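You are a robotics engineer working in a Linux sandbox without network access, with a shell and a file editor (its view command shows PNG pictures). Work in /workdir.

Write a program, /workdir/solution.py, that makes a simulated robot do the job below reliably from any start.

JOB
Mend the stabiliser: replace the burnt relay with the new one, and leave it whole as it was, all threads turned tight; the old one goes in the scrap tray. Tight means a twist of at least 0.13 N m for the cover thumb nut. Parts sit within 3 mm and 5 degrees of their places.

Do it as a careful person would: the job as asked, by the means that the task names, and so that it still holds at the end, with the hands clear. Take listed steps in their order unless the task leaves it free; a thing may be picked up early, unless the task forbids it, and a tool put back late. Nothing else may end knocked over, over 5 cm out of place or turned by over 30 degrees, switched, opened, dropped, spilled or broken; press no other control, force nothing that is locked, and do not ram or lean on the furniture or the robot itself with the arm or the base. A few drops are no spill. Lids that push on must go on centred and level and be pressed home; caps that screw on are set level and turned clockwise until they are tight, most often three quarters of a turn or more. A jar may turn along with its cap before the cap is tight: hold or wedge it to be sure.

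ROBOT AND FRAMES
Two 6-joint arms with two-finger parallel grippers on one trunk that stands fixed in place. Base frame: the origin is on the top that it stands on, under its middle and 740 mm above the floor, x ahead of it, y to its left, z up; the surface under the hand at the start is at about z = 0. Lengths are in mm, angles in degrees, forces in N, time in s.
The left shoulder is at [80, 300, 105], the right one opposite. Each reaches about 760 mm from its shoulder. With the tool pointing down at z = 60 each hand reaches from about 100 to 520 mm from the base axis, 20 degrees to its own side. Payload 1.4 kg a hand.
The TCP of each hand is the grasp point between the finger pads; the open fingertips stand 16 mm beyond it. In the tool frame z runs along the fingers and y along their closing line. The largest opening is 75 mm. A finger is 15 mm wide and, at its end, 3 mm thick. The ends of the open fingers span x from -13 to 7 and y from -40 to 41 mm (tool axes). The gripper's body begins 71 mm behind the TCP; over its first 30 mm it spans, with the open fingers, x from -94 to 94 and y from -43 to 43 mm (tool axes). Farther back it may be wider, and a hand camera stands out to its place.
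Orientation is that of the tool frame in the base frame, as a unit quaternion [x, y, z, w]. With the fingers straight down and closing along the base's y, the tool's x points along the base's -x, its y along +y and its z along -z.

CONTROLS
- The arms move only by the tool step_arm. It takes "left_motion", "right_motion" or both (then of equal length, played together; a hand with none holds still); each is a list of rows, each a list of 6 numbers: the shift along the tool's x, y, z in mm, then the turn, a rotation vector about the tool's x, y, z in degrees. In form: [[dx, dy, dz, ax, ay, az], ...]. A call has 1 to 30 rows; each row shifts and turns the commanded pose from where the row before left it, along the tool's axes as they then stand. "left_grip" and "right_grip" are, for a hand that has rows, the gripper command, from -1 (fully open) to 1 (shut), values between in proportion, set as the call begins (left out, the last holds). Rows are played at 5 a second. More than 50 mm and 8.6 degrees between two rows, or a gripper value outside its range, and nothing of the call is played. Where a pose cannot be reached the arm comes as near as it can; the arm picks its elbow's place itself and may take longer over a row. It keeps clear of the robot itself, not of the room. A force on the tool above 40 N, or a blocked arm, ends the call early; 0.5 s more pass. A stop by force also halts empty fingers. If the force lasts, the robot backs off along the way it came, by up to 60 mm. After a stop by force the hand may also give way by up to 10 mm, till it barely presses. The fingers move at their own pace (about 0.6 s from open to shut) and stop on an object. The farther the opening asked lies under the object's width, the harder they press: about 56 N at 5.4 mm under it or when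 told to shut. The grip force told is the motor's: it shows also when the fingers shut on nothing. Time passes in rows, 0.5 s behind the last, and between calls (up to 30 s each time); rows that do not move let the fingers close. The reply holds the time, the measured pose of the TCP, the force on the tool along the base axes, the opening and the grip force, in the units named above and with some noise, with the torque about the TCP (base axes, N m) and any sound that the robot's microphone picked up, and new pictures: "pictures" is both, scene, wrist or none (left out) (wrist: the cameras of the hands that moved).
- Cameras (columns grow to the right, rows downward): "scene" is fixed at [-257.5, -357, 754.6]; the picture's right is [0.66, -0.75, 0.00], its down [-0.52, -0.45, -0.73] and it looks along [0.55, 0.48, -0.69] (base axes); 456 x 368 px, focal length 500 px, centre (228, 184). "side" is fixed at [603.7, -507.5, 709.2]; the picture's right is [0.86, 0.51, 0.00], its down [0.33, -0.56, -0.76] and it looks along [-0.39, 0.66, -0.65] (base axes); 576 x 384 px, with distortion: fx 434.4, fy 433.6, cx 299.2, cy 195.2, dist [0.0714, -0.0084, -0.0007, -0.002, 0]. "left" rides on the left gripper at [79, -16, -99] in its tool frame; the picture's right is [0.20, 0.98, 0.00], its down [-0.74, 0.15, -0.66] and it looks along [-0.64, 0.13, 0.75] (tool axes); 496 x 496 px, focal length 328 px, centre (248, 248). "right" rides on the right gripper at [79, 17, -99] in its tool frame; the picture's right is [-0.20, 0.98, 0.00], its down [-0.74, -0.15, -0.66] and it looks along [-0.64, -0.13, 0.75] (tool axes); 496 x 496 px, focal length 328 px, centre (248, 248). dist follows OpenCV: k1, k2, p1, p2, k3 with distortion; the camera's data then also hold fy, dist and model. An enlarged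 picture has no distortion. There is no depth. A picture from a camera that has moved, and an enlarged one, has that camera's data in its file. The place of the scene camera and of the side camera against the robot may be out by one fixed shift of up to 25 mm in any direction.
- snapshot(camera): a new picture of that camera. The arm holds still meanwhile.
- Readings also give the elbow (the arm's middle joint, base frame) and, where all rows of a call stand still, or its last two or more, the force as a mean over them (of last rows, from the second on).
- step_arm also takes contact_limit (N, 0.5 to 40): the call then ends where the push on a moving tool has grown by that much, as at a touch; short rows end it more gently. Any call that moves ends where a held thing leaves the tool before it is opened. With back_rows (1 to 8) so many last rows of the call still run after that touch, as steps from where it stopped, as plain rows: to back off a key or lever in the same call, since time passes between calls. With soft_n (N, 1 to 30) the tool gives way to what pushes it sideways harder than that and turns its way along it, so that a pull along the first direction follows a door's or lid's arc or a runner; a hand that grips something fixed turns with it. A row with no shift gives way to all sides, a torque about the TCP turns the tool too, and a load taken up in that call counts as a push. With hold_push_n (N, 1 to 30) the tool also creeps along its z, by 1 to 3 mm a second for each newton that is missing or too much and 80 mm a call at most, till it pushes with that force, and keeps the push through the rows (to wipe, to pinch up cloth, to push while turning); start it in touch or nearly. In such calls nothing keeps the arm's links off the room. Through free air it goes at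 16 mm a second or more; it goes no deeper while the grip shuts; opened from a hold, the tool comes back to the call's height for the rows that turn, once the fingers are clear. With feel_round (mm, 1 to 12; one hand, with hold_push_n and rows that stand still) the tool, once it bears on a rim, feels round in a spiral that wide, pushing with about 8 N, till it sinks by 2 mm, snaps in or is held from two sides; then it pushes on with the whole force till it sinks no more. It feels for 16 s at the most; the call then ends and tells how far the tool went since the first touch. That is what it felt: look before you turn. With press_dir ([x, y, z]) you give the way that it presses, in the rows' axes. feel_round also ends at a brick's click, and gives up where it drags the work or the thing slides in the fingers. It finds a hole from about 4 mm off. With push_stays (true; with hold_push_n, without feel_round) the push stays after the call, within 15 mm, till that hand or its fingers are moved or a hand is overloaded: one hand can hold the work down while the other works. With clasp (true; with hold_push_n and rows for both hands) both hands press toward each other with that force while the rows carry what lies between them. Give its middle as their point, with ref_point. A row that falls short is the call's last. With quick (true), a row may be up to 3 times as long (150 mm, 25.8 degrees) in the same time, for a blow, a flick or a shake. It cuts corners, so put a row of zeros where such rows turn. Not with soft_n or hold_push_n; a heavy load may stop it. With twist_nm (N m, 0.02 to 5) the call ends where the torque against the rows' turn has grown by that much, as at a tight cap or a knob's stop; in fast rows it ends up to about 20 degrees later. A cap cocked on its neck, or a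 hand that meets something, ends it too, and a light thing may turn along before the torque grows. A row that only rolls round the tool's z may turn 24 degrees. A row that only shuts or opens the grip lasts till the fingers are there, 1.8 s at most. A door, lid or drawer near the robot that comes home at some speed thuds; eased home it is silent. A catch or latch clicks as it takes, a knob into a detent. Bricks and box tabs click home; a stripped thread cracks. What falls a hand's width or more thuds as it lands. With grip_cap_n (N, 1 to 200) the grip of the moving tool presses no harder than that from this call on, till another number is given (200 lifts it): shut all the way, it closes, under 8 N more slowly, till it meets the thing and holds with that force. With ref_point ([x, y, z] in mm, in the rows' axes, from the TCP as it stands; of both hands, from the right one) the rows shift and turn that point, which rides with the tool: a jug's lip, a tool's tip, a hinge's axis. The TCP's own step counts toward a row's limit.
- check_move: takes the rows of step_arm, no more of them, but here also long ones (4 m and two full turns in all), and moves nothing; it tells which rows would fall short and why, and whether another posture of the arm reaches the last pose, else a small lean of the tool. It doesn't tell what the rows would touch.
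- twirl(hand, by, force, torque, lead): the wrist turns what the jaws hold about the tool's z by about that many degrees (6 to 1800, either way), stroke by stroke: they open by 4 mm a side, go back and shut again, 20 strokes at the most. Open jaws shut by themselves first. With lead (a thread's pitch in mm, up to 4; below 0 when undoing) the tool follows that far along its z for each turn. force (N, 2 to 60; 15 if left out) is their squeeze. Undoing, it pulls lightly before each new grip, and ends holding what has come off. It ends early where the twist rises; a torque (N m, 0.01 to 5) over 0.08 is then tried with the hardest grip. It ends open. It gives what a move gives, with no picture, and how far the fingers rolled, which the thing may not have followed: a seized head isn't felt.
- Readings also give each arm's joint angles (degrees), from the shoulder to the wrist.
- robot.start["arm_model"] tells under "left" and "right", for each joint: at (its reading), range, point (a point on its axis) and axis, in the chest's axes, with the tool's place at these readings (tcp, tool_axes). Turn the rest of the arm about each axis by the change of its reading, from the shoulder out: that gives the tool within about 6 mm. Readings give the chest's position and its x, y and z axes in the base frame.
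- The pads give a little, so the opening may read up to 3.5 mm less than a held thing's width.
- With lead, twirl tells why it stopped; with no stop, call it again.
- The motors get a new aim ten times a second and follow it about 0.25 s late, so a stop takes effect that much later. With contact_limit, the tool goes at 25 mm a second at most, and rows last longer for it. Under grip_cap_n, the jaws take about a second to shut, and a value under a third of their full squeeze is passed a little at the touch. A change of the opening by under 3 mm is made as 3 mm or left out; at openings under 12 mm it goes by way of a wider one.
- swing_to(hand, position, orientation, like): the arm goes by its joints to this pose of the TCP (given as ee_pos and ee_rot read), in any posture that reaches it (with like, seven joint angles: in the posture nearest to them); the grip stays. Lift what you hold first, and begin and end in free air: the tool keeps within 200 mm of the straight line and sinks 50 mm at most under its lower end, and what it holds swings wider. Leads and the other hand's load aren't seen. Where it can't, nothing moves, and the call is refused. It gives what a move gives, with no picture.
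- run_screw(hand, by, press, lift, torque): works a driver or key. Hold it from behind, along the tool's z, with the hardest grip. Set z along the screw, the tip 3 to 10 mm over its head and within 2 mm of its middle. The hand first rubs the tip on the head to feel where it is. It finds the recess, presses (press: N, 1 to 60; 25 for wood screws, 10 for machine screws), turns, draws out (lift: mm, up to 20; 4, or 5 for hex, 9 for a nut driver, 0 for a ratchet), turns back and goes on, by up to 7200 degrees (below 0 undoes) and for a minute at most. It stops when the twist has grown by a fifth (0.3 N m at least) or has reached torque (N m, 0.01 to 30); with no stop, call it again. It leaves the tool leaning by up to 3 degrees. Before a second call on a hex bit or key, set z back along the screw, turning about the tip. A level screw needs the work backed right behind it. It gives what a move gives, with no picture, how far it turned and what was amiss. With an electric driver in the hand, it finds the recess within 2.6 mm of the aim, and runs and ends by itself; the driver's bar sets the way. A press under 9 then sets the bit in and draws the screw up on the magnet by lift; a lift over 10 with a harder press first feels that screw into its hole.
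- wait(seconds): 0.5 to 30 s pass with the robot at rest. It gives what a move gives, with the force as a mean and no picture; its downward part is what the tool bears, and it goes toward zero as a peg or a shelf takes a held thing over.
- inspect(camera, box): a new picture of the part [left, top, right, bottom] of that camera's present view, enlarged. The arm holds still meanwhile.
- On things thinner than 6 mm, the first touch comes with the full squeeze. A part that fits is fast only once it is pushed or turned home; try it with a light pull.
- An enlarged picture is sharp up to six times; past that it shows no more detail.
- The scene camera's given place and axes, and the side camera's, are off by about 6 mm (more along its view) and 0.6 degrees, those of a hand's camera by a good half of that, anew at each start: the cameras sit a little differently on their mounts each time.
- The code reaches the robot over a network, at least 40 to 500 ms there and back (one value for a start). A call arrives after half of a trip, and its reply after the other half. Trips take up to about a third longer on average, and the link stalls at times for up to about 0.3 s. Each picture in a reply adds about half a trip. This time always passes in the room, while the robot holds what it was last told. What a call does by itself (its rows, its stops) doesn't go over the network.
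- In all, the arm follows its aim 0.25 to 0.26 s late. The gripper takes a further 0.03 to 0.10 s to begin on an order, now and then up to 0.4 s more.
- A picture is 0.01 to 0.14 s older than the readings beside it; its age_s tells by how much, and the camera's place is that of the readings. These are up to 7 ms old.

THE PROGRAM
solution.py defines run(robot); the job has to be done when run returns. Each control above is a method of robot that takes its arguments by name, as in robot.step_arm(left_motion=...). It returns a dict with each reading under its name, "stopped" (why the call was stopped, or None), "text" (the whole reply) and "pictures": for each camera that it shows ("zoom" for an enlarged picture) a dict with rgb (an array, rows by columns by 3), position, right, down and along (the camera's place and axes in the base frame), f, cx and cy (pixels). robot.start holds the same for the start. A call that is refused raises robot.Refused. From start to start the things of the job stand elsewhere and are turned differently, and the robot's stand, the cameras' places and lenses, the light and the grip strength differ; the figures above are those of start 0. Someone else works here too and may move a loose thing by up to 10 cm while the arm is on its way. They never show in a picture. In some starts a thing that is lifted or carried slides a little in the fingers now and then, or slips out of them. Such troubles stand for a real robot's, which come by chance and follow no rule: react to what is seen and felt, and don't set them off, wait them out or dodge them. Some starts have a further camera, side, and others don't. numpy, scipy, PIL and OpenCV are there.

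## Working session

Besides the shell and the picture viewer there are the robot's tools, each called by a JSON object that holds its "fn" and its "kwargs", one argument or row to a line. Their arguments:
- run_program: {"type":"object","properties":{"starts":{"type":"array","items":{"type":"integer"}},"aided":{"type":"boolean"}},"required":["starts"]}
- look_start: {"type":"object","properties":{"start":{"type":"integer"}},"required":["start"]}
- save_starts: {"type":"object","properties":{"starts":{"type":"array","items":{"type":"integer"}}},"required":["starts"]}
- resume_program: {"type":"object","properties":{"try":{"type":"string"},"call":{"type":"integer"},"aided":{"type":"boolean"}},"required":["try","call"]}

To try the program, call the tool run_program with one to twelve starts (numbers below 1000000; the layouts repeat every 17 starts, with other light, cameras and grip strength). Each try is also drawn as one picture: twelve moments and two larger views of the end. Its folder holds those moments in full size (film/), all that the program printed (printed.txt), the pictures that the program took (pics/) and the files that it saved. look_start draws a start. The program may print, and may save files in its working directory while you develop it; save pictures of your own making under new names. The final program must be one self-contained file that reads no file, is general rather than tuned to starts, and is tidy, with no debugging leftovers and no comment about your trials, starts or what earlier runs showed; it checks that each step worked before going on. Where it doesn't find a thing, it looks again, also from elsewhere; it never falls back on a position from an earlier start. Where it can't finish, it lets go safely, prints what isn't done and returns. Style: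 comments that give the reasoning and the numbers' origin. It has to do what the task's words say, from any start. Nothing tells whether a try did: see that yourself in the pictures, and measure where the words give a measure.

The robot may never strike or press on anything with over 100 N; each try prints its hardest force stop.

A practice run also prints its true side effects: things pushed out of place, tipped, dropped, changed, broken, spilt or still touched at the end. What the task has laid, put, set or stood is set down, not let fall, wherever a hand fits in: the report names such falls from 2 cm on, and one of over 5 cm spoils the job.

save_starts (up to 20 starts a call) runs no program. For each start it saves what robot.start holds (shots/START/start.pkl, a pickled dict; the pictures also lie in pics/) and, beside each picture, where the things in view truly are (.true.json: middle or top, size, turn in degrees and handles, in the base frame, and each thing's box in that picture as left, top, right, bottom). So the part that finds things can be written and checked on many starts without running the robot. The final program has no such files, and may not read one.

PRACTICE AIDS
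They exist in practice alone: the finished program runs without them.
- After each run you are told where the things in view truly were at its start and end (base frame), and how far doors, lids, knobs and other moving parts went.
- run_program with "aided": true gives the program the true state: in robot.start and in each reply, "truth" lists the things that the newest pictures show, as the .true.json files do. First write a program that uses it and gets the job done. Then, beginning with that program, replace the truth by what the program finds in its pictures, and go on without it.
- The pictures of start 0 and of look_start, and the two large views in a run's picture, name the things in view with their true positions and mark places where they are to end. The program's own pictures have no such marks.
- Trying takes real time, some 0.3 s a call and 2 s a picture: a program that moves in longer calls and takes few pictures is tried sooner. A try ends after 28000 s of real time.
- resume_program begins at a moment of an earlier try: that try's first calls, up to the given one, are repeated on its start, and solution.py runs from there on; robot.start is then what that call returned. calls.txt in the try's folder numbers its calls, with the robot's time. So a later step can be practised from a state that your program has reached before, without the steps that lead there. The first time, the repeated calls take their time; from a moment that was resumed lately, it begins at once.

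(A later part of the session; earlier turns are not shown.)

```bash
cd /workdir; cat src/g_eyes.py
```

```text
# ----------------------------------------------------------- finding things

def settled(name, old, new):
    """The resting pose old, slid and turned on its level top as near to the pose new as it gets."""
    before, after = middle(name, old), middle(name, new)
    return shift(*after[:2]) @ spin(z=rotvec(new @ inv(old))[2]) @ shift(*-before[:2]) @ old


class Eyes:
    """Keeps track of where everything is. places holds where the parts belong in the stabiliser's
    frame, and fitted names those that are there."""

    def __init__(self, robot):
        self.room = Room()
        # The robot's mast leans back from a round foot on the origin.
        self.room.put("foot", np.eye(4), [((-47, -25, 0), (47, 25, 50)), ((-25, -47, 0), (25, 47, 50)),
                                          ((-38, -38, 0), (38, 38, 50)), ((-34, -34, 0), (34, 34, 120))])
        self.room.put("mast", shift(z=90) @ spin(y=-23), [((-24, -24, 0), (24, 24, 600))])
        self.arms = [Arm(robot, side, self.room, robot.start) for side in ("left", "right")]
        self.cameras = [Camera(robot, name) for name in ("scene", "side") if name in robot.start["pictures"]]
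        self.places = {"cover": np.eye(4), "burnt relay": SEAT}
        self.places.update({nut: pose(stud + COVER_TOP * EZ) for nut, stud in zip(NUTS, STUDS)})
        self.fitted, self.surveyed = set(self.places), False
        for arm in self.arms:
            self.room.put(arm.side, pose(arm.base), [((-38, -38, 0), (45, 38, 135)), ((-36, -100, 0), (36, 100, 3))])

    def other(self, arm):
        return self.arms[arm is self.arms[0]]

    def park(self, arm, yaw=18.0, tilt=22.0):
        goal = arm.solve(arm.facing(arm.base + 190 * bearing(arm.mirror * yaw) + 230 * EZ, tilt))[0]
        if abs(goal - arm.q).max() > 5:
            arm.go(goal)

    def home(self, name):
        return self.room["chassis"] @ self.places[name]

    def put(self, name, T):
        """Notes a thing's place. The stabiliser takes its parts with it."""
        if name == "cover" and name in self.fitted:
            name, T = "chassis", T @ inv(self.places[name])
        self.room.put(name, T)
        if name == "chassis":
            for part in self.fitted:
                self.room.put(part, self.home(part))

    def outside(self):
        """What shows of the stabiliser."""
        return "cover" if "cover" in self.fitted else "chassis"

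    # -- fitting shapes

    def fit(self, view, name, T, own):
        """Fits a thing that is expected at T; own says how far off it may be, in base axes."""
        nuts = [i for i, nut in enumerate(NUTS) if nut in self.fitted]
        skip = ("chassis", *self.fitted) if name in self.fitted and "relay" not in name else (name,)
        skip = {*skip} - {"cover"} | {name}

        def shape(eye):
            edges = cover_shape(eye, nuts) if name == "cover" else SHAPES[name](eye)
            return edges[self.room.in_sight(carry(T, edges[:, :3]), place(view.T), skip, view.camera)]

        return fit_edges([view], shape, T, seen_from(view, T, *view.camera.doubt, own))

    def close_up(self, camera, name, T, mm):
        """A picture of the thing. Enlarged to under 0.2 mm a pixel, it would show the knurls and
        bevels that the shapes leave out."""
        return camera.look(middle(name, T), max(50, size(name) + 3 * mm + camera.doubt[0]))

    def confirm(self, camera, name, mm=3.0, degrees=3.0):
        """Corrects the place of a thing at rest, and returns its pose as this camera sees it."""
        guess = self.room[name]
        fit = self.fit(self.close_up(camera, name, guess, mm), name, guess, [mm, mm, 0.3, 0.3, 0.3, degrees])
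        if fit.merit > 0.45:
            self.put(name, settled(name, guess, fit.T))
            return fit.T
        if fit.count < 30:
            return guess
        raise Lost(name, "doesn't show in its place")

    def visit(self, target, distance, elevation=(45, 85), azimuth=(-180, 180), skip=(), first=None):
        """Takes an empty hand to where it sees the target, the nearer one if it can, and returns it."""
        for arm in sorted(self.arms, key=lambda arm: (arm is not first, norm(target - arm.base))):
            postures = arm.viewpoints(target, distance, elevation, azimuth, skip=(*skip, "arms"))
            if len(postures) and not arm.held:
                if not self.other(arm).held:
                    self.park(self.other(arm))
                arm.go(postures[0], grip=75)
                return arm
        return None

    def study(self, name, first=None, azimuth=(-180, 180)):
        """Has a close look at a thing, and returns the camera that it was had with."""
        target, distance = middle(name, self.room[name]) + 15 * EZ, np.array([130, 220]) + size(name) / 2
        skip = ("chassis", *self.fitted) if name == self.outside() else (name,)
        camera = self.visit(target, distance, azimuth=azimuth, skip=skip, first=first) or self.cameras[0]
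        if name == "tray" or "relay" in name and self.room[name][2, 2] < 0.9:
            # From afar, the ends and sides of these are easily taken for each other.
            low = carry(self.room[name], corners(*BOXES[name][0]))[:, 2].min()
            fit, guess = self.identify(camera, name, vector(*target[:2], low))
            if fit.merit > 0.5:
                self.put(name, guess)
        self.confirm(camera, name, 5, 5)
        return camera

    def read_key(self, name, first=None):
        """A relay's outline is the same whichever way its key faces. Only the white marks on its
        top tell, which are bluer than amber, brown or black."""
        x, y = grid(np.arange(-15.5, 16), np.arange(-15.5, 16))
        white = np.any([(x > low[0]) & (y > low[1]) & (x < high[0]) & (y < high[1]) for low, high in MARKS[name]], 0)
        for azimuth in (-180, 180), (-180, 0), (0, 180):
            camera = self.study(name, first, azimuth)
            view, guesses = self.close_up(camera, name, self.room[name], 0), self.room[name] @ spin(z=[0, 90, 180, 270])
            uv = view.project(carry(guesses, vector(x, y, RELAY_TOP)))
            match = np.array([np.corrcoef(blue, white)[0, 1] for blue in view.colour(uv)[..., 2]])
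            if view.shows(uv).all() and match.max() > np.sort(match)[-2] + 0.15:
                self.put(name, guesses[match.argmax()])
                return
        raise Stuck(f"the key of the {name} can't be made out")

    # -- searching

    def likely_spots(self, view, name):
        """Places where a thing of this colour could rest, the likeliest first."""
        for other in (*NUTS, "new relay", "burnt relay"):
            if other in self.room:
                view.hide(carry(self.room[other], corners(*BOXES[other][0])))
        x, y = np.meshgrid(np.arange(-60, 640, 4.0), np.arange(-640, 641, 4.0), indexing="ij")
        tops = self.room.top(vector(x, y).reshape(-1, 3))
        if name == "cover" and name in self.fitted:
            tops[:, 2] = COVER_BOX[0][2]
        points = tops + middle(name, stances(name)[0]) * (1.5 if name in ("cover", "chassis") else 1)
        uv = view.project(points)
        shown = view.shows(uv)
        shown[shown] = self.room.in_sight(points[shown], place(view.T), looker=view.camera)
        if shown.sum() < 100:
            return np.zeros((0, 3))
        colour = np.log(view.colour(uv.reshape(x.shape + (2,))).reshape(-1, 3) + 12)
        red, green, blue = (colour - np.median(colour[shown], 0)).T
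        usual, scatter = TINTS[name]
        off = (vector(red - green, blue - green, (red + green + blue) / 3) - usual) / scatter
        like = ndimage.gaussian_filter((shown * np.exp(-0.5 * (off ** 2).sum(1))).reshape(x.shape), size(name) / 12)
        peak = ((like == ndimage.maximum_filter(like, int(size(name) / 2))) & (like > 0.06)).ravel()
        return tops[peak][np.argsort(-like.ravel()[peak])][:3]

    def identify(self, camera, name, spot):
        """The best fit of a thing in any of its stances around the spot, and that stance."""
        guesses = pose(spot) @ stances(name)
        if name == "new relay" and "holder" in self.room and norm(spot - place(self.room["holder"])) < 50:
            guesses = np.concatenate([guesses, self.room["holder"] @ STAND @ spin(z=[0, 30, 60])])
        mm = 4 + size(name) / 7
        view = self.close_up(camera, name, guesses[0], mm)
        fits = [self.fit(view, name, T, [mm, mm, 0.5, 0.5, 0.5, 9]) for T in guesses]
        k = np.argmax([fit.merit for fit in fits])
        guess = settled(name, guesses[k], fits[k].T)
        return self.fit(view, name, guess, [3, 3, 0.5, 0.5, 0.5, 3]), guess

    def lookouts(self, near=None):
        """The fixed cameras, then the hands: around the place near, and then over the whole table.
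        Until the tall things have been found, the hands only turn inward where they are parked."""
        yield from self.cameras
        if not self.surveyed:
            for arm in self.arms:
                for yaw, tilt in (-30, 22), (-25, 50):
                    self.park(arm, yaw, tilt)
                    yield arm
                self.park(arm)
            return
        targets = vector(*grid((330, 100), (230, 0, -230, 450, -450)))
        sides = [(-180, 180)] * len(targets)
        if near is not None:
            targets = [near * [1, 1, 0]] * 3 + sorted(targets, key=lambda p: norm(p - near))
            sides = [(-180, -60), (60, 180), (-60, 60)] + sides
        for target, side in zip(targets, sides):
            arm = self.visit(self.room.top(target[None])[0] + 20 * EZ, (240, 380), (55, 88), side)
            if arm:
                yield arm

    def find(self, name):
        """Searches for a thing, from more and more places."""
        parts = ["chassis", *self.fitted] if name == self.outside() else [name]
        known = {part: self.room.things[part] for part in parts if part in self.room}
        for camera in self.lookouts(place(known[name][0]) if name in known else None):
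            # Where the thing was must not hide it; but the arms still keep clear of that place.
            for part in known:
                self.room.take(part)
            for spot in self.likely_spots(camera.look(), name):
                fit, guess = self.identify(camera, name, spot)
                if fit.merit > 0.58:
                    T = settled(name, guess, fit.T)
                    if name == "cover" and name in known and T[:3, 0] @ known[name][0][:3, 0] < 0:
                        T = T @ spin(z=180)
                    self.put(name, T)
                    return
            self.room.things.update(known)
        raise Stuck(f"the {name} can't be found")

    def find_leaflet(self, views):
        """Tries every place from which the leaflet would face the robot for light paper inside its
        border and none outside. 22 mm to either side allow for the cameras' errors."""
        x, y, yaw = grid(np.arange(240, 640, 14), np.arange(-420, 421, 14), np.arange(-48, 49, 6))
        poses = shift(x, y) @ spin(z=yaw) @ LEAFLET_LEAN
        border, score = leaflet_shape(None)[::5], np.zeros(len(poses))
        for view in views:
            light = np.log(ndimage.grey_closing(view.rgb.mean(2), 9) + 12)
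            rings = []
            for way in (22, 8, -22, -45):
                uv = view.project(carry(poses, border[:, :3] + way * border[:, 6:9]))
                u, v = np.clip(uv, 0, [view.w - 1, view.h - 1]).astype(int).transpose(2, 0, 1)
                rings.append(np.where(view.shows(uv), light[v, u], np.nan))
            step = np.fmax(*rings[:2]) - np.fmax(*rings[2:])
            front = carry(inv(poses), place(view.T))[:, 2] > 0
            score += front * np.nansum(np.clip((step - 0.1) / 0.4, -1, 1), 1)
        return poses[score.argmax()]

    def put_leaflet(self, T, margin):
        """The board, and the prop behind it."""
        side, top = LEAFLET[0] / 2 + margin, LEAFLET[1] + margin
        self.room.put("leaflet", T, [((-side, -margin, -30), (side, top, margin)), ((-side, 60, -170), (side, 200, 0))])

    # -- getting to know the room

    def calibrate_arms(self):
        """Shows each hand's camera the closed stabiliser from seven very different postures."""
        sights = []
        for arm in self.arms:
            visited, good, arm.doubt = [], 0, (8.0, 2.5)
            while good < 7:
                if len(visited) - good > 3:
                    raise Lost("cover", "doesn't show in its place")
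                S = self.room["chassis"]
                postures = arm.viewpoints(place(S) + 110 * EZ, (170, 270) if good else (230, 330), (30, 88),
                                          skip=("chassis", *self.fitted))
                if not len(postures):
                    raise Stuck(f"the {arm.side} hand gets no sight of the stabiliser")
                if visited:
                    novelty = norm((postures[:, None] - visited) * [1, 1, 1, 1, 1, 0.6], axis=2).min(1)
                    postures = postures[np.argsort(-novelty)[len(postures) // 8:]]
                arm.go(postures[0])
                visited.append(arm.q)
                view, mm = arm.look(), 1 if sights else 15
                fit = self.fit(view, "cover", S, [mm, mm, 0, 0, 0, 1 if sights else 3])
                if fit.merit > 0.6:
                    sights.append((arm, view, fit))
                    S, misses = calibrate(sights, S)
                    self.put("chassis", S)
                    arm.doubt, good = (4.0, 1.0), good + 1
            arm.doubt = (1.0, 0.25)
            self.park(arm)
        if np.median(misses) > 1.5:
            raise Lost("cover", "moved while it was being measured")

    def survey(self):
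        """Finds the tall things roughly, and then sets all cameras right by the stabiliser."""
        # No loose thing is higher than a lying relay.
        self.room.table = 35.0
        for arm in self.arms:
            for height in (150, 120, 180):
                arm.move(arm.facing(arm.base + [200, arm.mirror * 60, height]), tries=1)
                if arm.find_mount():
                    break
            self.park(arm)
        self.find("cover")
        self.put_leaflet(self.find_leaflet([camera.look() for camera in self.lookouts()]), 35)
        self.calibrate_arms()
        S = self.room["chassis"]
        for camera in self.cameras:
            fit = self.fit(self.close_up(camera, "cover", S, 5), "cover", S, np.zeros(6))
            if fit.merit > 0.6:
                camera.error, camera.doubt = S @ inv(fit.T) @ camera.error, (2.0, 0.2)
        views = [camera.look() for camera in self.lookouts()]
        leaflet = self.find_leaflet(views)
        fit = fit_edges(views, leaflet_shape, leaflet, seen_from(views[0], leaflet, 1, 0.1, [15, 15, 0, 0, 0, 4]))
        self.put_leaflet(*(fit.T, 6) if fit.merit > 0.35 else (leaflet, 25))
        self.surveyed = True

    def find_parts(self):
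        names = ("holder", "tray", "new relay")
        for name in names:
            if name not in self.room:
                self.find(name)
        for name in names:
            self.study(name)
        self.room.table = 0.0
```

```bash
cd /workdir; cat src/h_hands.py
```

```text
# ---------------------------------------------------------------- handling

def relay_grasps():
    """A relay is taken by either pair of faces, from its top or at any slant. Best is a grasp whose
    TCP is 5 mm short of the axis, 29 mm up the case: the fingertips then stay off the table when it
    lies. The others are for cramped places, and cost a fee."""
    yaw, slant, kind = grid(range(0, 360, 90), range(-130, 131, 10), range(4))
    height, short, fee = np.array([(29, 5, 0), (16, 5, 2), (26, 13, 2), (26, 22, 4)], float)[kind.astype(int)].T
    return tool_pose(vector(z=height), yaw, slant) @ shift(z=-short), fee


# Grasps are poses of the tool in the thing's own axes. A nut is taken with the fingertips 3 mm
# over its underside. The wrist can't point straight down at the height to which the cover has to
# be lifted, so its handle is taken at a slant.
GRASPS = {"cover": (tool_pose(146 * EZ, *grid((-90, 90), range(0, 51, 5))), 0),
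          **dict.fromkeys(NUTS, (tool_pose(19 * EZ, np.arange(0, 360, 15)), 0)),
          **dict.fromkeys(("new relay", "burnt relay"), relay_grasps())}
# Heights of a part over its place: where it is clear of everything, where it first meets what it
# fits into, and below which it must have gone in.
HEIGHTS = {"cover": (125, 27, 3), **dict.fromkeys(NUTS, (32, 11, 8)),
           **dict.fromkeys(("new relay", "burnt relay"), (50, 14, 8.5))}
# Where a part doesn't go in, it is aimed again, and then around that aim.
SEARCH = np.vstack([np.zeros((2, 3)), 1.5 * bearing(np.array([0, 180, 90, 270])), 3 * bearing(np.arange(45, 360, 90))])


class Hands(Eyes):
    """Picks things up, sets them down and puts them into each other."""

    def hold(self, arm, name, grasp):
        arm.held, arm.grasp = name, grasp
        arm.load = carry_balls(inv(grasp), balls_of(BOXES[name], 25 if name == "cover" else 8))
        self.room.take(name)

    def let_go(self, arm):
        name = arm.held
        self.room.put(name, self.home(name) if name in self.fitted else arm.T @ inv(arm.grasp))
        arm.empty()
        arm.rest(3, grip=GRIPS[name][1])

    def check_hold(self, arm):
        """Finds how the thing sits in the fingers now. The pads fix its middle and its faces, but
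        it can slide and turn between them."""
        name = arm.held
        view = self.close_up(arm, name, arm.T @ inv(arm.grasp), 3)
        A = np.kron(np.eye(2), arm.grasp[:3, :3])
        A[:3, 3:] = np.cross(place(arm.grasp), A[:3, :3].T).T * np.pi / 180
        fits = [fit_edges([view], SHAPES[name], view.tool @ inv(arm.grasp), A @ np.diag(np.square(slide)) @ A.T)
                for slide in ([1.5, 0.6, 1.5, 0.7, 2, 0.7], [6, 0.6, 6, 0.7, 10, 0.7])]
        fit = fits[1] if fits[1].merit > fits[0].merit + 0.1 else fits[0]
        if fit.merit > 0.45:
            self.hold(arm, name, inv(fit.T) @ view.tool)

    def pick(self, arm, name, grasp):
        """Comes down on the thing, looks at it from there and shuts the jaws on it."""
        self.park(self.other(arm))
        arm.go(arm.nearest(shift(z=40) @ self.room[name] @ grasp), grip=GRIPS[name][1])
        T = self.confirm(arm, name) @ grasp
        arm.move(shift(z=30) @ T, tries=1)
        arm.move(shift(z=13) @ T, tries=1)
        if arm.lower(T, 1.5, 6) > 4:
            raise Lost(name, "was in the fingers' way")
        T = self.confirm(arm, name, 1.0, 1.0) @ grasp
        arm.rest(3, grip=0, grip_cap_n=200)
        if abs(arm.opening - GRIPS[name][0]) > 3:
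            raise Lost(name, f"isn't between the jaws, which read {arm.opening:.0f} mm")
        # The jaws have centred it and squared it up.
        self.hold(arm, name, grasp @ screw(unscrew(inv(T) @ arm.T) * [1, 0, 1, 0, 1, 0]))

    def lift(self, arm, by=40.0):
        """Straight up. With a load it goes in stages, each of which steers it back over its place."""
        start = arm.T
        for z in [z for z in (8, 16, 26, 40, 60, 90) if z < by - 5 and arm.held] + [by]:
            arm.move(shift(z=z) @ start, tries=1, mm=10)

    def carry_over(self, arm, goal, height):
        arm.go(arm.nearest(shift(z=height) @ goal @ arm.grasp), 0.7)
        self.check_hold(arm)

    def set_down(self, arm, goal):
        """Lowers what the hand holds to the pose goal until it rests, and lets go."""
        name = arm.held
        self.carry_over(arm, goal, 40)
        arm.move(shift(z=12) @ goal @ arm.grasp, tries=2)
        if arm.lower(goal @ arm.grasp, -5, 4, 3) > 8:
            raise Stuck(f"something is in the way of the {name}")
        self.let_go(arm)
        self.room.put(name, settled(name, goal, self.room[name]))
        self.lift(arm)

    def insert(self, arm, base, local):
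        """Lowers what the hand holds into its place local on the thing base, and returns that
        pose as the hand's camera sees it."""
        name = arm.held
        clear, rim, inside = HEIGHTS[name]
        self.carry_over(arm, self.room[base] @ local, clear)
        goal = self.confirm(arm, base) @ local
        for offset in SEARCH:
            arm.move(shift(z=rim + 14) @ pose(offset) @ goal @ arm.grasp, mm=10)
            self.check_hold(arm)
            goal = self.confirm(arm, base, 1.0, 1.0) @ local
            # The pins of a relay need up to 10 N.
            if arm.lower(pose(offset) @ goal @ arm.grasp, inside, 12, rim) <= inside:
                return goal
        raise Stuck(f"the {name} doesn't go in")

    # -- choosing grasps and places

    def costs(self, arm, name, places, grasps):
        """What speaks against each grasp of the thing at each of these places."""
        tools = places[:, None] @ grasps
        usable = (abs(tools[..., 2, 1]) < 0.3) & (tools[..., 2, 2] < -0.3)
        cost = np.full(usable.shape, np.inf)
        cost[usable] = arm.cost(tools[usable], GRIPS[name][1], (name,))
        return cost

    def rests(self, name, step):
        """Free places on the table for the thing, and how much each is in the way of other work."""
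        stance = stances(name)[0]
        radius = norm(carry(stance, corners(*BOXES[name][0]))[:, :2], axis=1).max()
        x, y = grid(np.arange(100, 460, step), np.arange(-550, 551, step))
        space = self.room.gap(np.c_[x, y, np.full((len(x), 2), (20, radius))][:, None], (name, "table"))
        free = (space > 25) & (abs(y) + radius < 620)
        places = shift(x[free], y[free])[:, None] @ spin(z=np.arange(0, 360, 20)) @ stance
        return places.reshape(-1, 4, 4), np.repeat(np.maximum(size(name) / 2 + 75 - space[free], 0) / 25, 18)

    def put_aside(self, arm):
        name = arm.held
        places, cost = self.rests(name, 50)
        cost = cost + self.costs(arm, name, places, arm.grasp[None])[:, 0]
        cost += norm(arm.solve(places @ arm.grasp)[0] - arm.q, axis=1) / 100
        if not np.isfinite(cost.min()):
            raise Stuck(f"there is no place for the {name}")
        self.set_down(arm, places[cost.argmin()])
        self.confirm(arm, name)

    def next_move(self, name, toll):
        """The arm and grasp that the thing is to be taken with, and where it then has to be set
        down to be taken anew (None if it needn't). toll(arm, grasps) tells what speaks against
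        holding it so in the end. The plan is made backward from there: the new relay may be stood
        in its holder, twice if need be, and before that anything may be turned on the table."""
        grasps, fees = GRASPS[name]
        here = np.array([self.costs(arm, name, self.room[name][None], grasps)[0] for arm in self.arms])
        ahead = np.array([toll(arm, grasps) for arm in self.arms]) + fees
        stops = np.zeros(ahead.shape + (4, 4))
        stands = self.room["holder"] @ STAND @ spin(z=np.arange(0, 360, 15))
        for places, cramped in [(stands, 0)] * 2 * (name == "new relay") + [self.rests(name, 100)]:
            if np.isfinite(here + ahead).any():
                break
            cost = np.full((len(places),) + ahead.shape, np.inf)
            for k, arm in enumerate(self.arms):
                wanted = np.isfinite(here[k]) | np.isfinite(ahead[k]) | (places is stands)
                cost[:, k, wanted] = self.costs(arm, name, places, grasps[wanted])
            way = norm(place(places) - place(self.room[name]), axis=1)
            through = cost + fees + ((cost + ahead).min((1, 2)) + cramped / 2 + way / 150 + 3)[:, None, None]
            better = through.min(0) < ahead
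            stops[better], ahead[better] = places[through.argmin(0)[better]], through.min(0)[better]
        k, g = np.unravel_index((here + ahead).argmin(), here.shape)
        if not np.isfinite(here + ahead)[k, g]:
            raise Stuck(f"no hand can take the {name} to its place")
        return self.arms[k], grasps[g], stops[k, g] if stops[k, g].any() else None

    def fetch(self, name, toll):
        """Returns the arm that holds the thing, free of everything, in a grasp that toll allows."""
        for arm in self.arms:
            if arm.held == name and np.isfinite(toll(arm, arm.grasp[None])[0]):
                return arm
            if arm.held:
                self.put_aside(arm)
        for _ in range(5):
            arm, grasp, stop = self.next_move(name, toll)
            self.pick(arm, name, grasp)
            height = HEIGHTS[name][0] if name in self.fitted else 40
            self.fitted.discard(name)
            self.lift(arm, height)
            if stop is None:
                return arm
            if name == "new relay" and stop[2, 2] > 0.9:
                self.stand_up(arm, inv(self.room["holder"]) @ stop)
            else:
                self.set_down(arm, stop)
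            self.examine(name, arm)
        raise Stuck(f"the {name} can't be got into the right grasp")

    def examine(self, name, first=None):
        if name == "new relay" and self.room[name][2, 2] > 0.9:
            self.read_key(name, first)
        else:
            self.study(name, first)

    def stand_up(self, arm, local):
        name, goal = arm.held, self.insert(arm, "holder", local)
        arm.lower(goal @ arm.grasp, -3, 4, 3)
        self.let_go(arm)
        self.room.put(name, settled(name, self.room["holder"] @ local, self.room[name]))
        self.lift(arm)

    def retreat(self):
        """Leaves all things at rest, and the hands empty and parked."""
        for arm in sorted(self.arms, key=lambda arm: not arm.held):
            arm.ease()
            if arm.held in self.fitted:
                self.let_go(arm)
            elif not arm.held and arm.opening > 3:
                arm.rest(3, grip=max(arm.opening + 10, 38))
        for arm in self.arms:
            if arm.gap(arm.q) < 20:
                self.lift(arm, HEIGHTS[arm.held][0] if arm.held else 40)
        for arm in sorted(self.arms, key=lambda arm: bool(arm.held)):
            if arm.held:
                self.put_aside(arm)
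            self.park(arm)
```

```bash
cd /workdir; cat src/k_job.py; cat src/z_dbg.py
```

```text
# ----------------------------------------------------------------- the job

class Job(Hands):
    """Each step can be begun again after retreat(), whatever came of the attempt before."""

    # -- the thumb nuts

    def nut_rolls(self, arm, name):
        """The widest range through which this hand can roll while it stands upright on the nut."""
        rolls, centre = np.arange(-116, 117, 4.0), place(self.home(name)) + 20 * EZ
        q = arm.nearest(arm.facing(centre, 0, rolls))
        T = arm.true_pose(q)
        free = (arm.gap(q, GRIPS[name][1], ("cover", "chassis", *NUTS, "arms")) > 8) & (abs(q[:, 5]) < arm.high[5] - 5)
        runs, n = ndimage.label(free & (between(T[:, :3, 2], -EZ) < 4) & (norm(place(T) - centre, axis=1) < 1.5))
        best = max((rolls[runs == k + 1] for k in range(n)), key=len, default=[0])
        return best[0], best[-1]

    def nut_toll(self, arm, name):
        low, high = self.nut_rolls(arm, name)
        return (224 - high + low + 0.2 * norm(place(self.home(name)) - arm.base)) / 40 if high - low > 60 else np.inf

    def stroke(self, arm, name, centre, start, end, squeeze=200, **options):
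        """Takes the nut anew with the hand rolled to start, and turns it to end. While the nut
        is held the hand isn't steered by its readings, which would bend the stud's way."""
        arm.roll(start, GRIPS[name][1])
        arm.move(arm.facing(centre, 0, start), tol=1.2, tries=2)
        stopped = arm.roll(end, 0, grip_cap_n=squeeze, **options)
        if abs(arm.opening - GRIPS[name][0]) > 3:
            arm.rest(2, grip=GRIPS[name][1])
            self.confirm(arm, "cover")
            self.fitted.discard(name)
            raise Lost(name, "isn't on its stud")
        return stopped

    def undo(self, name):
        """The thread has a pitch of 1 mm and is about six turns long."""
        if name not in self.fitted:
            return self.clear_away(name)
        arm = min(self.arms, key=lambda arm: self.nut_toll(arm, name))
        if not np.isfinite(self.nut_toll(arm, name)):
            raise Stuck(f"no hand can turn the {name}")
        low, high = self.nut_rolls(arm, name)
        roll, centre = np.clip(0, low, high), place(self.home(name)) + 20 * EZ
        self.park(self.other(arm))
        arm.go(arm.nearest(arm.facing(centre + 28 * EZ, 0, roll)), grip=GRIPS[name][1])
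        for height in (22, 0):
            centre = carry(self.confirm(arm, "cover", 2, 1), STUDS[NUTS.index(name)] + (COVER_TOP + 20) * EZ)
            arm.move(arm.facing(centre + height * EZ, 0, roll), tries=2)
        for turns in np.arange(0, 9, (high - low) / 360):
            self.stroke(arm, name, centre + min(turns, 6) * EZ, high, low)
            if turns > 4.5:
                # A nut that is still on its thread holds the hand back from a pull of 14 mm.
                before = arm.T
                arm.lean(14 * EZ)
                if arm.T[2, 3] > before[2, 3] + 4:
                    self.fitted.discard(name)
                    self.hold(arm, name, tool_pose(20 * EZ, 0))
                    self.lift(arm, 16)
                    return self.put_aside(arm)
                arm.lean(-14 * EZ)
        raise Stuck(f"the {name} doesn't come off")

    def clear_away(self, name):
        """Sets a thing on the table if it has fallen on something else."""
        if middle(name, self.room[name])[2] > size(name) + 10:
            self.put_aside(self.fetch(name, lambda arm, grasps: np.zeros(len(grasps))))

    def screw_on(self, name):
        if name in self.fitted:
            self.undo(name)
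        arm = self.fetch(name, lambda arm, grasps: np.full(len(grasps), self.nut_toll(arm, name)))
        low, high = self.nut_rolls(arm, name)
        seat = pose(STUDS[NUTS.index(name)] + COVER_TOP * EZ)
        held = arm.facing(place(self.home(name)), 0, np.clip(-40, low, high)) @ inv(arm.grasp)
        goal = self.insert(arm, "cover", seat @ spin(z=heading((inv(self.room["cover"]) @ held)[:3, 0])))
        self.fitted.add(name)
        self.let_go(arm)
        centre, turns, friction = place(goal) + 20 * EZ, 0.0, []
        while True:
            if turns > 9:
                raise Stuck(f"the {name} doesn't take its thread")
            # A grip of 30 N slips at 0.1 to 0.3 N m, which spares the thread if the stop comes late.
            stopped = self.stroke(arm, name, centre + max(4 - turns, 0) * EZ, low, high, 30, twist_nm=0.12)
            turns += max(arm.rolled() - low, 60) / 360
            if not stopped:
                friction.append(arm.torque[2])
            elif turns > 3 and self.tighten(arm, name, centre, np.clip(-60, low, high), np.median(friction)):
                break
        arm.rest(2, grip=GRIPS[name][1])
        self.lift(arm, 30)
        seat = self.confirm(arm, "cover") @ seat
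        fit = self.fit(self.close_up(arm, name, seat, 3), name, seat, [0.5, 0.5, 3, 1, 1, 0])
        if fit.merit > 0.5 and fit.T[2, 3] > seat[2, 3] + 2:
            raise Stuck(f"the {name} is tight before it is down")

    def tighten(self, arm, name, centre, roll, friction):
        """Twists by 0.21 N m more than the free nut took, which is 1.6 times what is asked. The
        steps get so short that the wrist's spring can't overshoot that by much."""
        self.stroke(arm, name, centre, roll, roll)
        for _ in range(25):
            missing = friction + 0.21 - arm.torque[2]
            if missing < 0:
                return True
            arm.lean((0, 0, 0), -np.clip(1 + missing / 0.07, 0, 4) * EZ)
        return False

    # -- the cover

    def cover_toll(self, arm, grasps):
        """The cover catches on the studs unless it stays level all the way up."""
        home = self.home("cover")
        level = arm.solve(shift(z=HEIGHTS["cover"][0]) @ home @ grasps)[1] > 3
        cost = self.costs(arm, "cover", home[None], grasps)[0] + (between(grasps[:, :3, 2], -EZ) / 45) ** 2
        return np.where(level, cost, np.inf)

    def take_cover_off(self):
        if "cover" in self.fitted:
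            self.put_aside(self.fetch("cover", self.cover_toll))

    def look_inside(self):
        """Closed, the stabiliser looks the same from both sides; now it shows which is which.
        The new relay's key has to face as the burnt one's does."""
        camera, guesses = self.study("chassis"), self.room["chassis"] @ spin(z=np.array([0, 180]))
        view = self.close_up(camera, "chassis", guesses[0], 3)
        same, turned = (self.fit(view, "chassis", T, [2, 2, 0, 0, 0, 1]).merit for T in guesses)
        if turned > same + 0.04:
            self.places.update({name: spin(z=180) @ self.places[name] for name in ("cover", *NUTS)})
            self.put("chassis", guesses[1])
        self.read_key("burnt relay")
        quarters = np.round(heading((inv(self.room["chassis"]) @ self.room["burnt relay"])[:3, 0]) / 90)
        self.places["new relay"] = self.places["burnt relay"] = SEAT @ spin(z=90 * quarters)

    def put_cover_on(self):
        if "cover" in self.fitted:
            self.take_cover_off()
        # The hand's camera won't see past the cover, so it has its look at the chassis first.
        self.study("chassis", self.next_move("cover", self.cover_toll)[0])
        arm = self.fetch("cover", self.cover_toll)
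        goal = self.insert(arm, "chassis", self.places["cover"])
        self.fitted.add("cover")
        arm.lower(goal @ arm.grasp, -4, 5, 3)
        self.let_go(arm)
        self.lift(arm)
        self.study("cover", arm)

    # -- the relays

    def tray_poses(self):
        """Poses in which the burnt relay leans on the tray's floor, so that it comes to lie in the
        middle when let go, and how far it sinks then. It is 66 mm long."""
        yaw, slant, face = grid(range(0, 360, 15), range(30, 91, 15), range(0, 360, 90))
        T = spin(z=yaw) @ shift(-33) @ spin(y=slant) @ spin(z=face) @ shift(z=-PIN_TIP)
        lowest = carry(T, np.vstack([corners(*box) for box in RELAY_BOXES]))[..., 2].min(-1)
        T = self.room["tray"] @ shift(z=4 - lowest) @ T
        return T, carry(T, RELAY_MIDDLE * EZ)[:, 2] - 21.5

    def tray_costs(self, arm, grasps):
        T, fall = self.tray_poses()
        return self.costs(arm, "burnt relay", T, grasps) + fall[:, None] / 8

    def hold_down_pose(self, arm, others):
        """Where the shut fingers can press on the transformer or on the bare strip before it, clear
        of the other arm's balls, so that the stabiliser stands the hardest pull. By itself it tips
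        over its far end at 2.7 N m and over its back at 1.9 N m."""
        low = np.array([(2, 0, CORE_BOX[1][2], -70, 0, -110), (-52, -65, CHASSIS_BOX[1][2], -70, 0, -110)] * 4000)
        x, y, z, yaw, tilt, roll = (low + rng.uniform(0, 1, low.shape) * [12, 50, 0, 140, 65, 220]).T
        y[1::2] += rng.uniform(0, 50, 4000)
        tip = carry(self.room["chassis"], vector(x, y, z + 8))
        T = tool_pose(tip, heading(tip - arm.base) + yaw, tilt, roll) @ shift(z=-16)
        q = arm.solve(T)[0]
        force = np.minimum(0.85 * arm.strength(q), 24)
        stands = np.minimum((2700 + force * (96 - y)) / (96 - SOCKET[1]), (1900 + force * (64 - x)) / (64 - SOCKET[0]))
        cost = arm.cost(T, 0) + np.maximum(36 - stands, 0) / 3 + (tilt / 60) ** 2
        order = np.argsort(cost)[:np.isfinite(cost).sum()]
        for part in np.array_split(order, 20):
            free = part[ball_gap(np.concatenate(arm.balls(q[part], 0), -2), others) > 22]
            if len(free):
                return cost[free[0]], T[free[0]], force[free[0]]
        return np.inf, None, None

    def socket_toll(self, arm, grasps):
        """A relay is pulled and pushed only in a deep grasp from near its top, by a strong arm."""
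        seat, slant = self.home("new relay"), between(grasps[:, :3, 2], -EZ)
        firm = (slant < 42) & (norm(place(grasps) - 33 * EZ, axis=1) < 4.5)
        firm &= arm.solve(shift(z=HEIGHTS["new relay"][0] + 15) @ seat @ grasps)[1] > 0
        name = "burnt relay" if "burnt relay" in self.fitted else "new relay"
        weak = (36 - arm.strength(arm.solve(seat @ grasps)[0])) / 2
        return np.where(firm, self.costs(arm, name, seat[None], grasps)[0] + (slant / 35) ** 2 + weak, np.inf)

    def plan_pull(self):
        """The arm that pulls, its grasp, and the pose and force with which the other holds down."""
        seat, grasps, plans = self.home("burnt relay"), GRASPS["burnt relay"][0], []
        for arm in self.arms:
            cost = self.socket_toll(arm, grasps)
            for g in np.argsort(cost)[:min(5, np.isfinite(cost).sum())]:
                # When the relay comes free, the arm springs up to its command.
                q = arm.solve(seat @ grasps[g])[0]
                leap = np.linspace(q, arm.wound(q, [0, 0, -arm.strength(q), 0, 0, 0]), 4)
                more, *press = self.hold_down_pose(self.other(arm), np.concatenate(arm.balls(leap, 40), -2).reshape(-1, 4))
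                more += min(self.tray_costs(arm, grasps[g, None]).min(), 8) / 2
                more += 3 * (arm.slack(leap[-1]) < 0) + 10 * (arm.gap(leap, 40, ("burnt relay", "arms")).min() < 2)
                plans.append((cost[g] + more, arm, grasps[g], *press))
        cost, *plan = min(plans, key=lambda plan: plan[0], default=(np.inf,))
        if not np.isfinite(cost):
            raise Stuck("no hand reaches the burnt relay")
        return plan

    def pull(self):
        """The socket holds the relay with more than the 18 N that tip the stabiliser, so one hand
        holds that down while the other pulls."""
        if "burnt relay" not in self.fitted:
            return
        arm, grasp, press, force = self.plan_pull()
        helper = self.other(arm)
        self.pick(arm, "burnt relay", grasp)
        helper.go(helper.nearest(shift(z=25) @ press), grip=0)
        helper.move(shift(z=5) @ press, tries=2)
        helper.lower(press, -15, 3, 5)
        start = arm.T
        for n in range(24):
            for _ in range(4):
                if helper.force[2] < force - 2.5:
                    helper.bear(force)
            # The pull grows slowly, so that the leap is no larger than it has to be. At the most
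            # that the arm may pull, it rocks the plug as well.
            arm.bear(-36, 7 if arm.force[2] > -10 else 2.5, 0.5 * bearing(90 * n) * (n > 14))
            risen = arm.T[2, 3] - start[2, 3]
            if risen > 14 and arm.force[2] > -10:
                break
            if risen > 20 or n == 23:
                raise Stuck("the burnt relay doesn't come out")
        self.fitted.discard("burnt relay")
        helper.ease()
        self.lift(helper, 30)
        arm.move(shift(z=max(risen, HEIGHTS["burnt relay"][0])) @ start, tries=1)
        self.park(helper)

    def scrap(self):
        name = "burnt relay"
        arm = self.fetch(name, lambda arm, grasps: self.tray_costs(arm, grasps).min(0))
        self.carry_over(arm, self.tray_poses()[0][self.tray_costs(arm, arm.grasp[None]).argmin()], 60)
        self.confirm(arm, "tray", 5, 5)
        self.set_down(arm, self.tray_poses()[0][self.tray_costs(arm, arm.grasp[None]).argmin()])
        self.check_tray(arm)

    def check_tray(self, first=None):
        """The burnt relay is dark where the tray is bright red, and covers a fifth of it."""
        tray = self.room["tray"]
        camera = self.visit(place(tray) + 30 * EZ, (170, 260), (60, 88), skip=("burnt relay",), first=first) or self.cameras[0]
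        points = carry(self.confirm(camera, "tray", 5, 5), vector(*grid(range(-40, 41, 3), range(-50, 51, 3)), 21))
        view = self.close_up(camera, "tray", tray, 5)
        uv = view.project(points)
        red = view.colour(uv[view.shows(uv)])[:, 0]
        if (red < 0.5 * np.percentile(red, 75)).mean() < 0.1:
            raise Lost("burnt relay", "isn't in the tray")

    def plug(self):
        name = "new relay"
        if name in self.fitted:
            arm = min(self.arms, key=lambda arm: self.socket_toll(arm, GRASPS[name][0]).min())
            self.pick(arm, name, GRASPS[name][0][self.socket_toll(arm, GRASPS[name][0]).argmin()])
            goal = self.confirm(arm, "chassis") @ self.places[name]
        else:
            self.examine(name)
            arm = self.fetch(name, self.socket_toll)
            goal = self.insert(arm, "chassis", self.places[name])
            self.fitted.add(name)
        arm.sounds.clear()
        for _ in range(14):
            if arm.bear(44, 4) or "snap" in arm.sounds:
                break
        arm.ease()
        height = (arm.T @ inv(arm.grasp))[2, 3] - goal[2, 3]
        self.let_go(arm)
        self.lift(arm)
        if "snap" not in arm.sounds and height > 1.2:
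            raise Stuck("the new relay doesn't snap home")
        self.confirm(arm, name, 1, 1)

    # -- the whole

    def steps(self):
        return [("survey the table", self.survey), ("find the parts", self.find_parts),
                *((f"undo the {nut}", lambda nut=nut: self.undo(nut)) for nut in NUTS),
                ("take the cover off", self.take_cover_off), ("look inside", self.look_inside),
                ("pull the burnt relay", self.pull), ("put it in the scrap tray", self.scrap),
                ("plug the new relay in", self.plug), ("put the cover on", self.put_cover_on),
                *((f"tighten the {nut}", lambda nut=nut: self.screw_on(nut)) for nut in NUTS),
                ("clear the hands", self.retreat)]

    def recover(self, trouble):
        for arm in self.arms:
            arm.mishaps = np.vstack([arm.mishaps, arm.q])
        self.retreat()
        if isinstance(trouble, Lost) and self.surveyed:
            name = self.outside() if trouble.name in ("chassis", *self.fitted) else trouble.name
            self.find(name)
            self.study(name)

    def attempt(self, step, tries=6):
        trouble = None
        for _ in range(tries):
            try:
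                if trouble:
                    self.recover(trouble)
                return step()
            except Stuck as error:
                trouble = error
                print(f"Trouble: {trouble}.")
        raise trouble


def run(robot):
    job = Job(robot)
    steps = job.steps()
    for k, (_, step) in enumerate(steps):
        try:
            job.attempt(step)
        except Stuck:
            print("Not done:", ", ".join(words for words, _ in steps[k:]) + ".")
            job.retreat()
            return
    print("Done.")

import pickle,time,sys,traceback
np.set_printoptions(precision=1,suppress=True,linewidth=190)
import builtins
LF=[]
def print(*a,loud=False,**k):
    if not LF:LF.append(open('log.txt','w'))
    k.pop('file',None);builtins.print(*a,**k,file=LF[0],flush=True)
    if loud or a and isinstance(a[0],str) and a[0].startswith(('Trouble','NOT','== END','Not done','Done')):builtins.print(LAST.get('t'),*[x[:90] if isinstance(x,str) else x for x in a],**k)
CF=[]
LOG=[];VERB=2;RESUME=None;STOP=None;CALLS=[0];LAST={};TRUTH={}
class Proxy:
    def __init__(s,robot,start=None):s.r=robot;s.start=start or robot.start;s.Refused=robot.Refused
    def __getattr__(s,k):
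        f=getattr(s.r,k)
        def g(**kw):
            r=f(**kw);CALLS[0]+=1;LAST.update({k:r[k] for k in r if k!='pictures'})
            for t in r.get('truth',[]):
                if 'centre' in t:TRUTH[t['name']+(str(int(t['centre'][1]>TRUTH.get('voltage stabiliser',{'centre':[0,0]})['centre'][1])) if 'nut' in t['name'] else '')]=dict(t,t=r.get('t',LAST.get('t')))
            if not CF:CF.append(open('steps.txt','w'))
            if k=='step_arm':
                sd=[x for x in('left','right') if x+'_motion' in kw]
                builtins.print(CALLS[0],r['t'],stack()[-50:],*[f"{x[0]} n{len(kw[x+'_motion'])} p{r[x+'_ee_pos']} f{r[x+'_force']} o{r[x+'_opening']} q{np.round(r[x+'_joint angles']).astype(int)}" for x in sd],'|',' / '.join(l for l in r['text'].split('\n') if not l.startswith(('left_','right_','t:','chest','truth')))[:260],file=CF[0],flush=True)
            if k=='step_arm' and (r.get('stopped') or r.get('heard')):print('   !',r['t'],(r.get('stopped') or '')[:120],r.get('heard') or '',stack())
            return r
        return g
def stack():
    f=sys._getframe(1);o=[]
    while f:
        if f.f_code.co_filename==stack.__code__.co_filename and f.f_code.co_name not in('g','stack','w','run','attempt','<lambda>','<listcomp>','fit_edges','fit','play','trace','follow'):o.append(f.f_code.co_name)
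        f=f.f_back
    return '/'.join(o[::-1])
def keep(tag,v,**k):
    LOG.append(dict(tag=tag,jpg=cv2.imencode('.png',np.uint8(np.clip(v.rgb+.5,0,255)))[1] if not LOG or LOG[-1].get('id')!=id(v) else None,id=id(v),f=v.f,c=v.c,T=v.T,hidden=np.packbits(v.hidden),tool=getattr(v,'tool',None),t=LAST.get('t'),**k));HOLD[:]=[v]
HOLD=[]
def dump(): pickle.dump(LOG,open('log.pkl','wb'))
_fit=fit_edges
def fit_edges(views,shape,T,spread,search=True):
    f=_fit(views,shape,T,spread,search);fr=sys._getframe(1);name=''
    while fr and not name:name=fr.f_locals.get('name','');fr=fr.f_back
    st=stack()
    for v in views:keep(st+':'+str(name),v,fit=f.T,guess=T,spread=spread,quality=f.quality,count=f.count,edges=shape(carry(inv(f.T),place(v.T))).astype(np.float32))
    if VERB>2 or VERB>1 and 'identify' not in st and 'calibrate' not in st:print(f'   [{len(LOG)-1}]',st[-48:],name,round(f.quality,2),f.count,unscrew(inv(T)@f.T))
    return f
def wrap_method(cls,name,after):
    f=getattr(cls,name)
    def w(self,*a,**k):
        r=f(self,*a,**k);after(self,r,*a,**k);return r
    setattr(cls,name,w)
TN={'new relay':'new relay','burnt relay':'burnt relay','holder':'relay holder','tray':'scrap tray','cover':'stabiliser cover','chassis':'voltage stabiliser'}
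def tr(n):
    t=TRUTH.get(TN.get(n,n));return (t['centre'],t['yaw'],t['tilt']) if t else ''
wrap_method(Eyes,'find',lambda s,r,n:print('  found',n,LAST['t'],middle(n,s.room[n]),round(float(heading(s.room[n][:3,2 if abs(s.room[n][2,2])<.5 else 0]))),'truth',tr(n)))
wrap_method(Eyes,'identify',lambda s,r,c,n,spot:VERB>1 and print(f'   [{len(LOG)-1}] identify',getattr(c,'name',None) or c.side,n,spot,round(r[0].merit,2),r[0].count))
wrap_method(Eyes,'put_leaflet',lambda s,r,T,m:print('  leaflet',carry(T@inv(LEAFLET_LEAN),[94,0,0]),round(float(heading(T[:3,0]))),'truth',tr('leaflet')))
wrap_method(Eyes,'calibrate_arms',lambda s,r:print('  S',unscrew(s.room['chassis']),tr('chassis'),*[a.errors for a in s.arms],*[place(inv(a.given_mount)@a.mount) for a in s.arms]))
wrap_method(Arm,'lower',lambda s,r,T,*a:VERB>1 and print('   lower',stack()[-30:],a,unscrew(T@inv(s.T))[3:],place(s.T)-place(T),s.force))
_cc=np.corrcoef
def _c(a,b):
    r=_cc(a,b);print(f'   key {r[0,1]:.2f}',end='');return r
np.corrcoef=_c
wrap_method(Eyes,'read_key',lambda s,r,n,*a:print(' ->',n,round(float(heading(s.room[n][:3,0]))),tr(n)))
wrap_method(Job,'tighten',lambda s,r,a,n,c,roll,fr:print('  tight',r,round(fr,2),a.torque[2],a.opening,round(a.rolled()-roll)))
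wrap_method(Job,'stroke',lambda s,r,a,n,c,*x,**k:VERB>1 and print('   stroke',x,place(a.T)-c,a.force,a.torque[2],a.opening,round(a.rolled()),[t['centre'][2] for k,t in TRUTH.items() if 'nut' in k][:0]))
def gs(g):return f'b{between(g[:3,2],-EZ):.0f} {place(g)}'
wrap_method(Hands,'next_move',lambda s,r,n,t:print('  move',n,r[0].side,gs(r[1]),None if r[2] is None else place(r[2])))
wrap_method(Hands,'set_down',lambda s,r,a,g:print('  set down',place(g),round(float(between(g[:3,2],EZ)))))
wrap_method(Job,'plan_pull',lambda s,r:print('  pull',r[0].side,gs(r[1]),carry(inv(s.room['chassis'])@r[2],16*EZ),between(r[2][:3,2],-EZ).round(),round(r[3])))
def _lean(s,r,*a):
    st=stack()
    if VERB>1:print('   bear',st[-20:],s.side[0],place(s.T),s.force,s.torque*10,s.opening,np.array([a.force[2] for a in s.room.arms if a is not s]))
wrap_method(Arm,'bear',_lean)
_fl=Eyes.find_leaflet
def _fl2(s,views):
    for v in views:keep('leaflet0',v)
    return _fl(s,views)
Eyes.find_leaflet=_fl2
def state(job):
    return dict(start=job.arms[0].robot.start,things=dict(job.room.things),table=job.room.table,calls=CALLS[0],rng=rng.bit_generator.state,
      arms=[{k:v for k,v in a.__dict__.items() if k in('errors','mount','load','held','grasp','doubt')} for a in job.arms],
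      cams=[(c.error,c.doubt) for c in job.cameras],more={k:(v.copy() if hasattr(v,'copy') else v) for k,v in job.__dict__.items() if k not in('robot','room','arms','cameras')})
def restore(robot,st):
    j=Job(Proxy(robot,st['start']));j.room.things=st['things'];j.room.table=st['table'];CALLS[0]=st['calls'];rng.bit_generator.state=st['rng']
    for a,d in zip(j.arms,st['arms']):a.__dict__.update(d);a.set_errors(a.errors);a.note(robot.start)
    for c,(e,d) in zip(j.cameras,st['cams']):c.error,c.doubt=e,d
    LAST['t']=robot.start['t'];j.__dict__.update(st['more']);return j
def run(robot):
    states={};k0=0;LAST['t']=0
    if RESUME:
        import glob
        k0=RESUME[1];job=restore(robot,pickle.load(open(glob.glob(f'/workdir/runs/{RESUME[0]}*/states.pkl')[0],'rb'))[k0])
    else:job=Job(Proxy(robot))
    steps=job.steps();t0=time.time()
    try:
        for k,(words,step) in list(enumerate(steps))[k0:STOP]:
            states[k]=state(job);print(f'== {k} {words} call {CALLS[0]} t {LAST["t"]} real {time.time()-t0:.0f}')
            try:job.attempt(step,TRIES)
            except Stuck:
                print('NOT DONE',words);print(traceback.format_exc(limit=-4));job.retreat();return
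        states[k+1]=state(job);print(f'== END call {CALLS[0]} t {LAST["t"]} real {time.time()-t0:.0f}')
    finally:dump();pickle.dump(states,open('states.pkl','wb'))
TRIES=3
```

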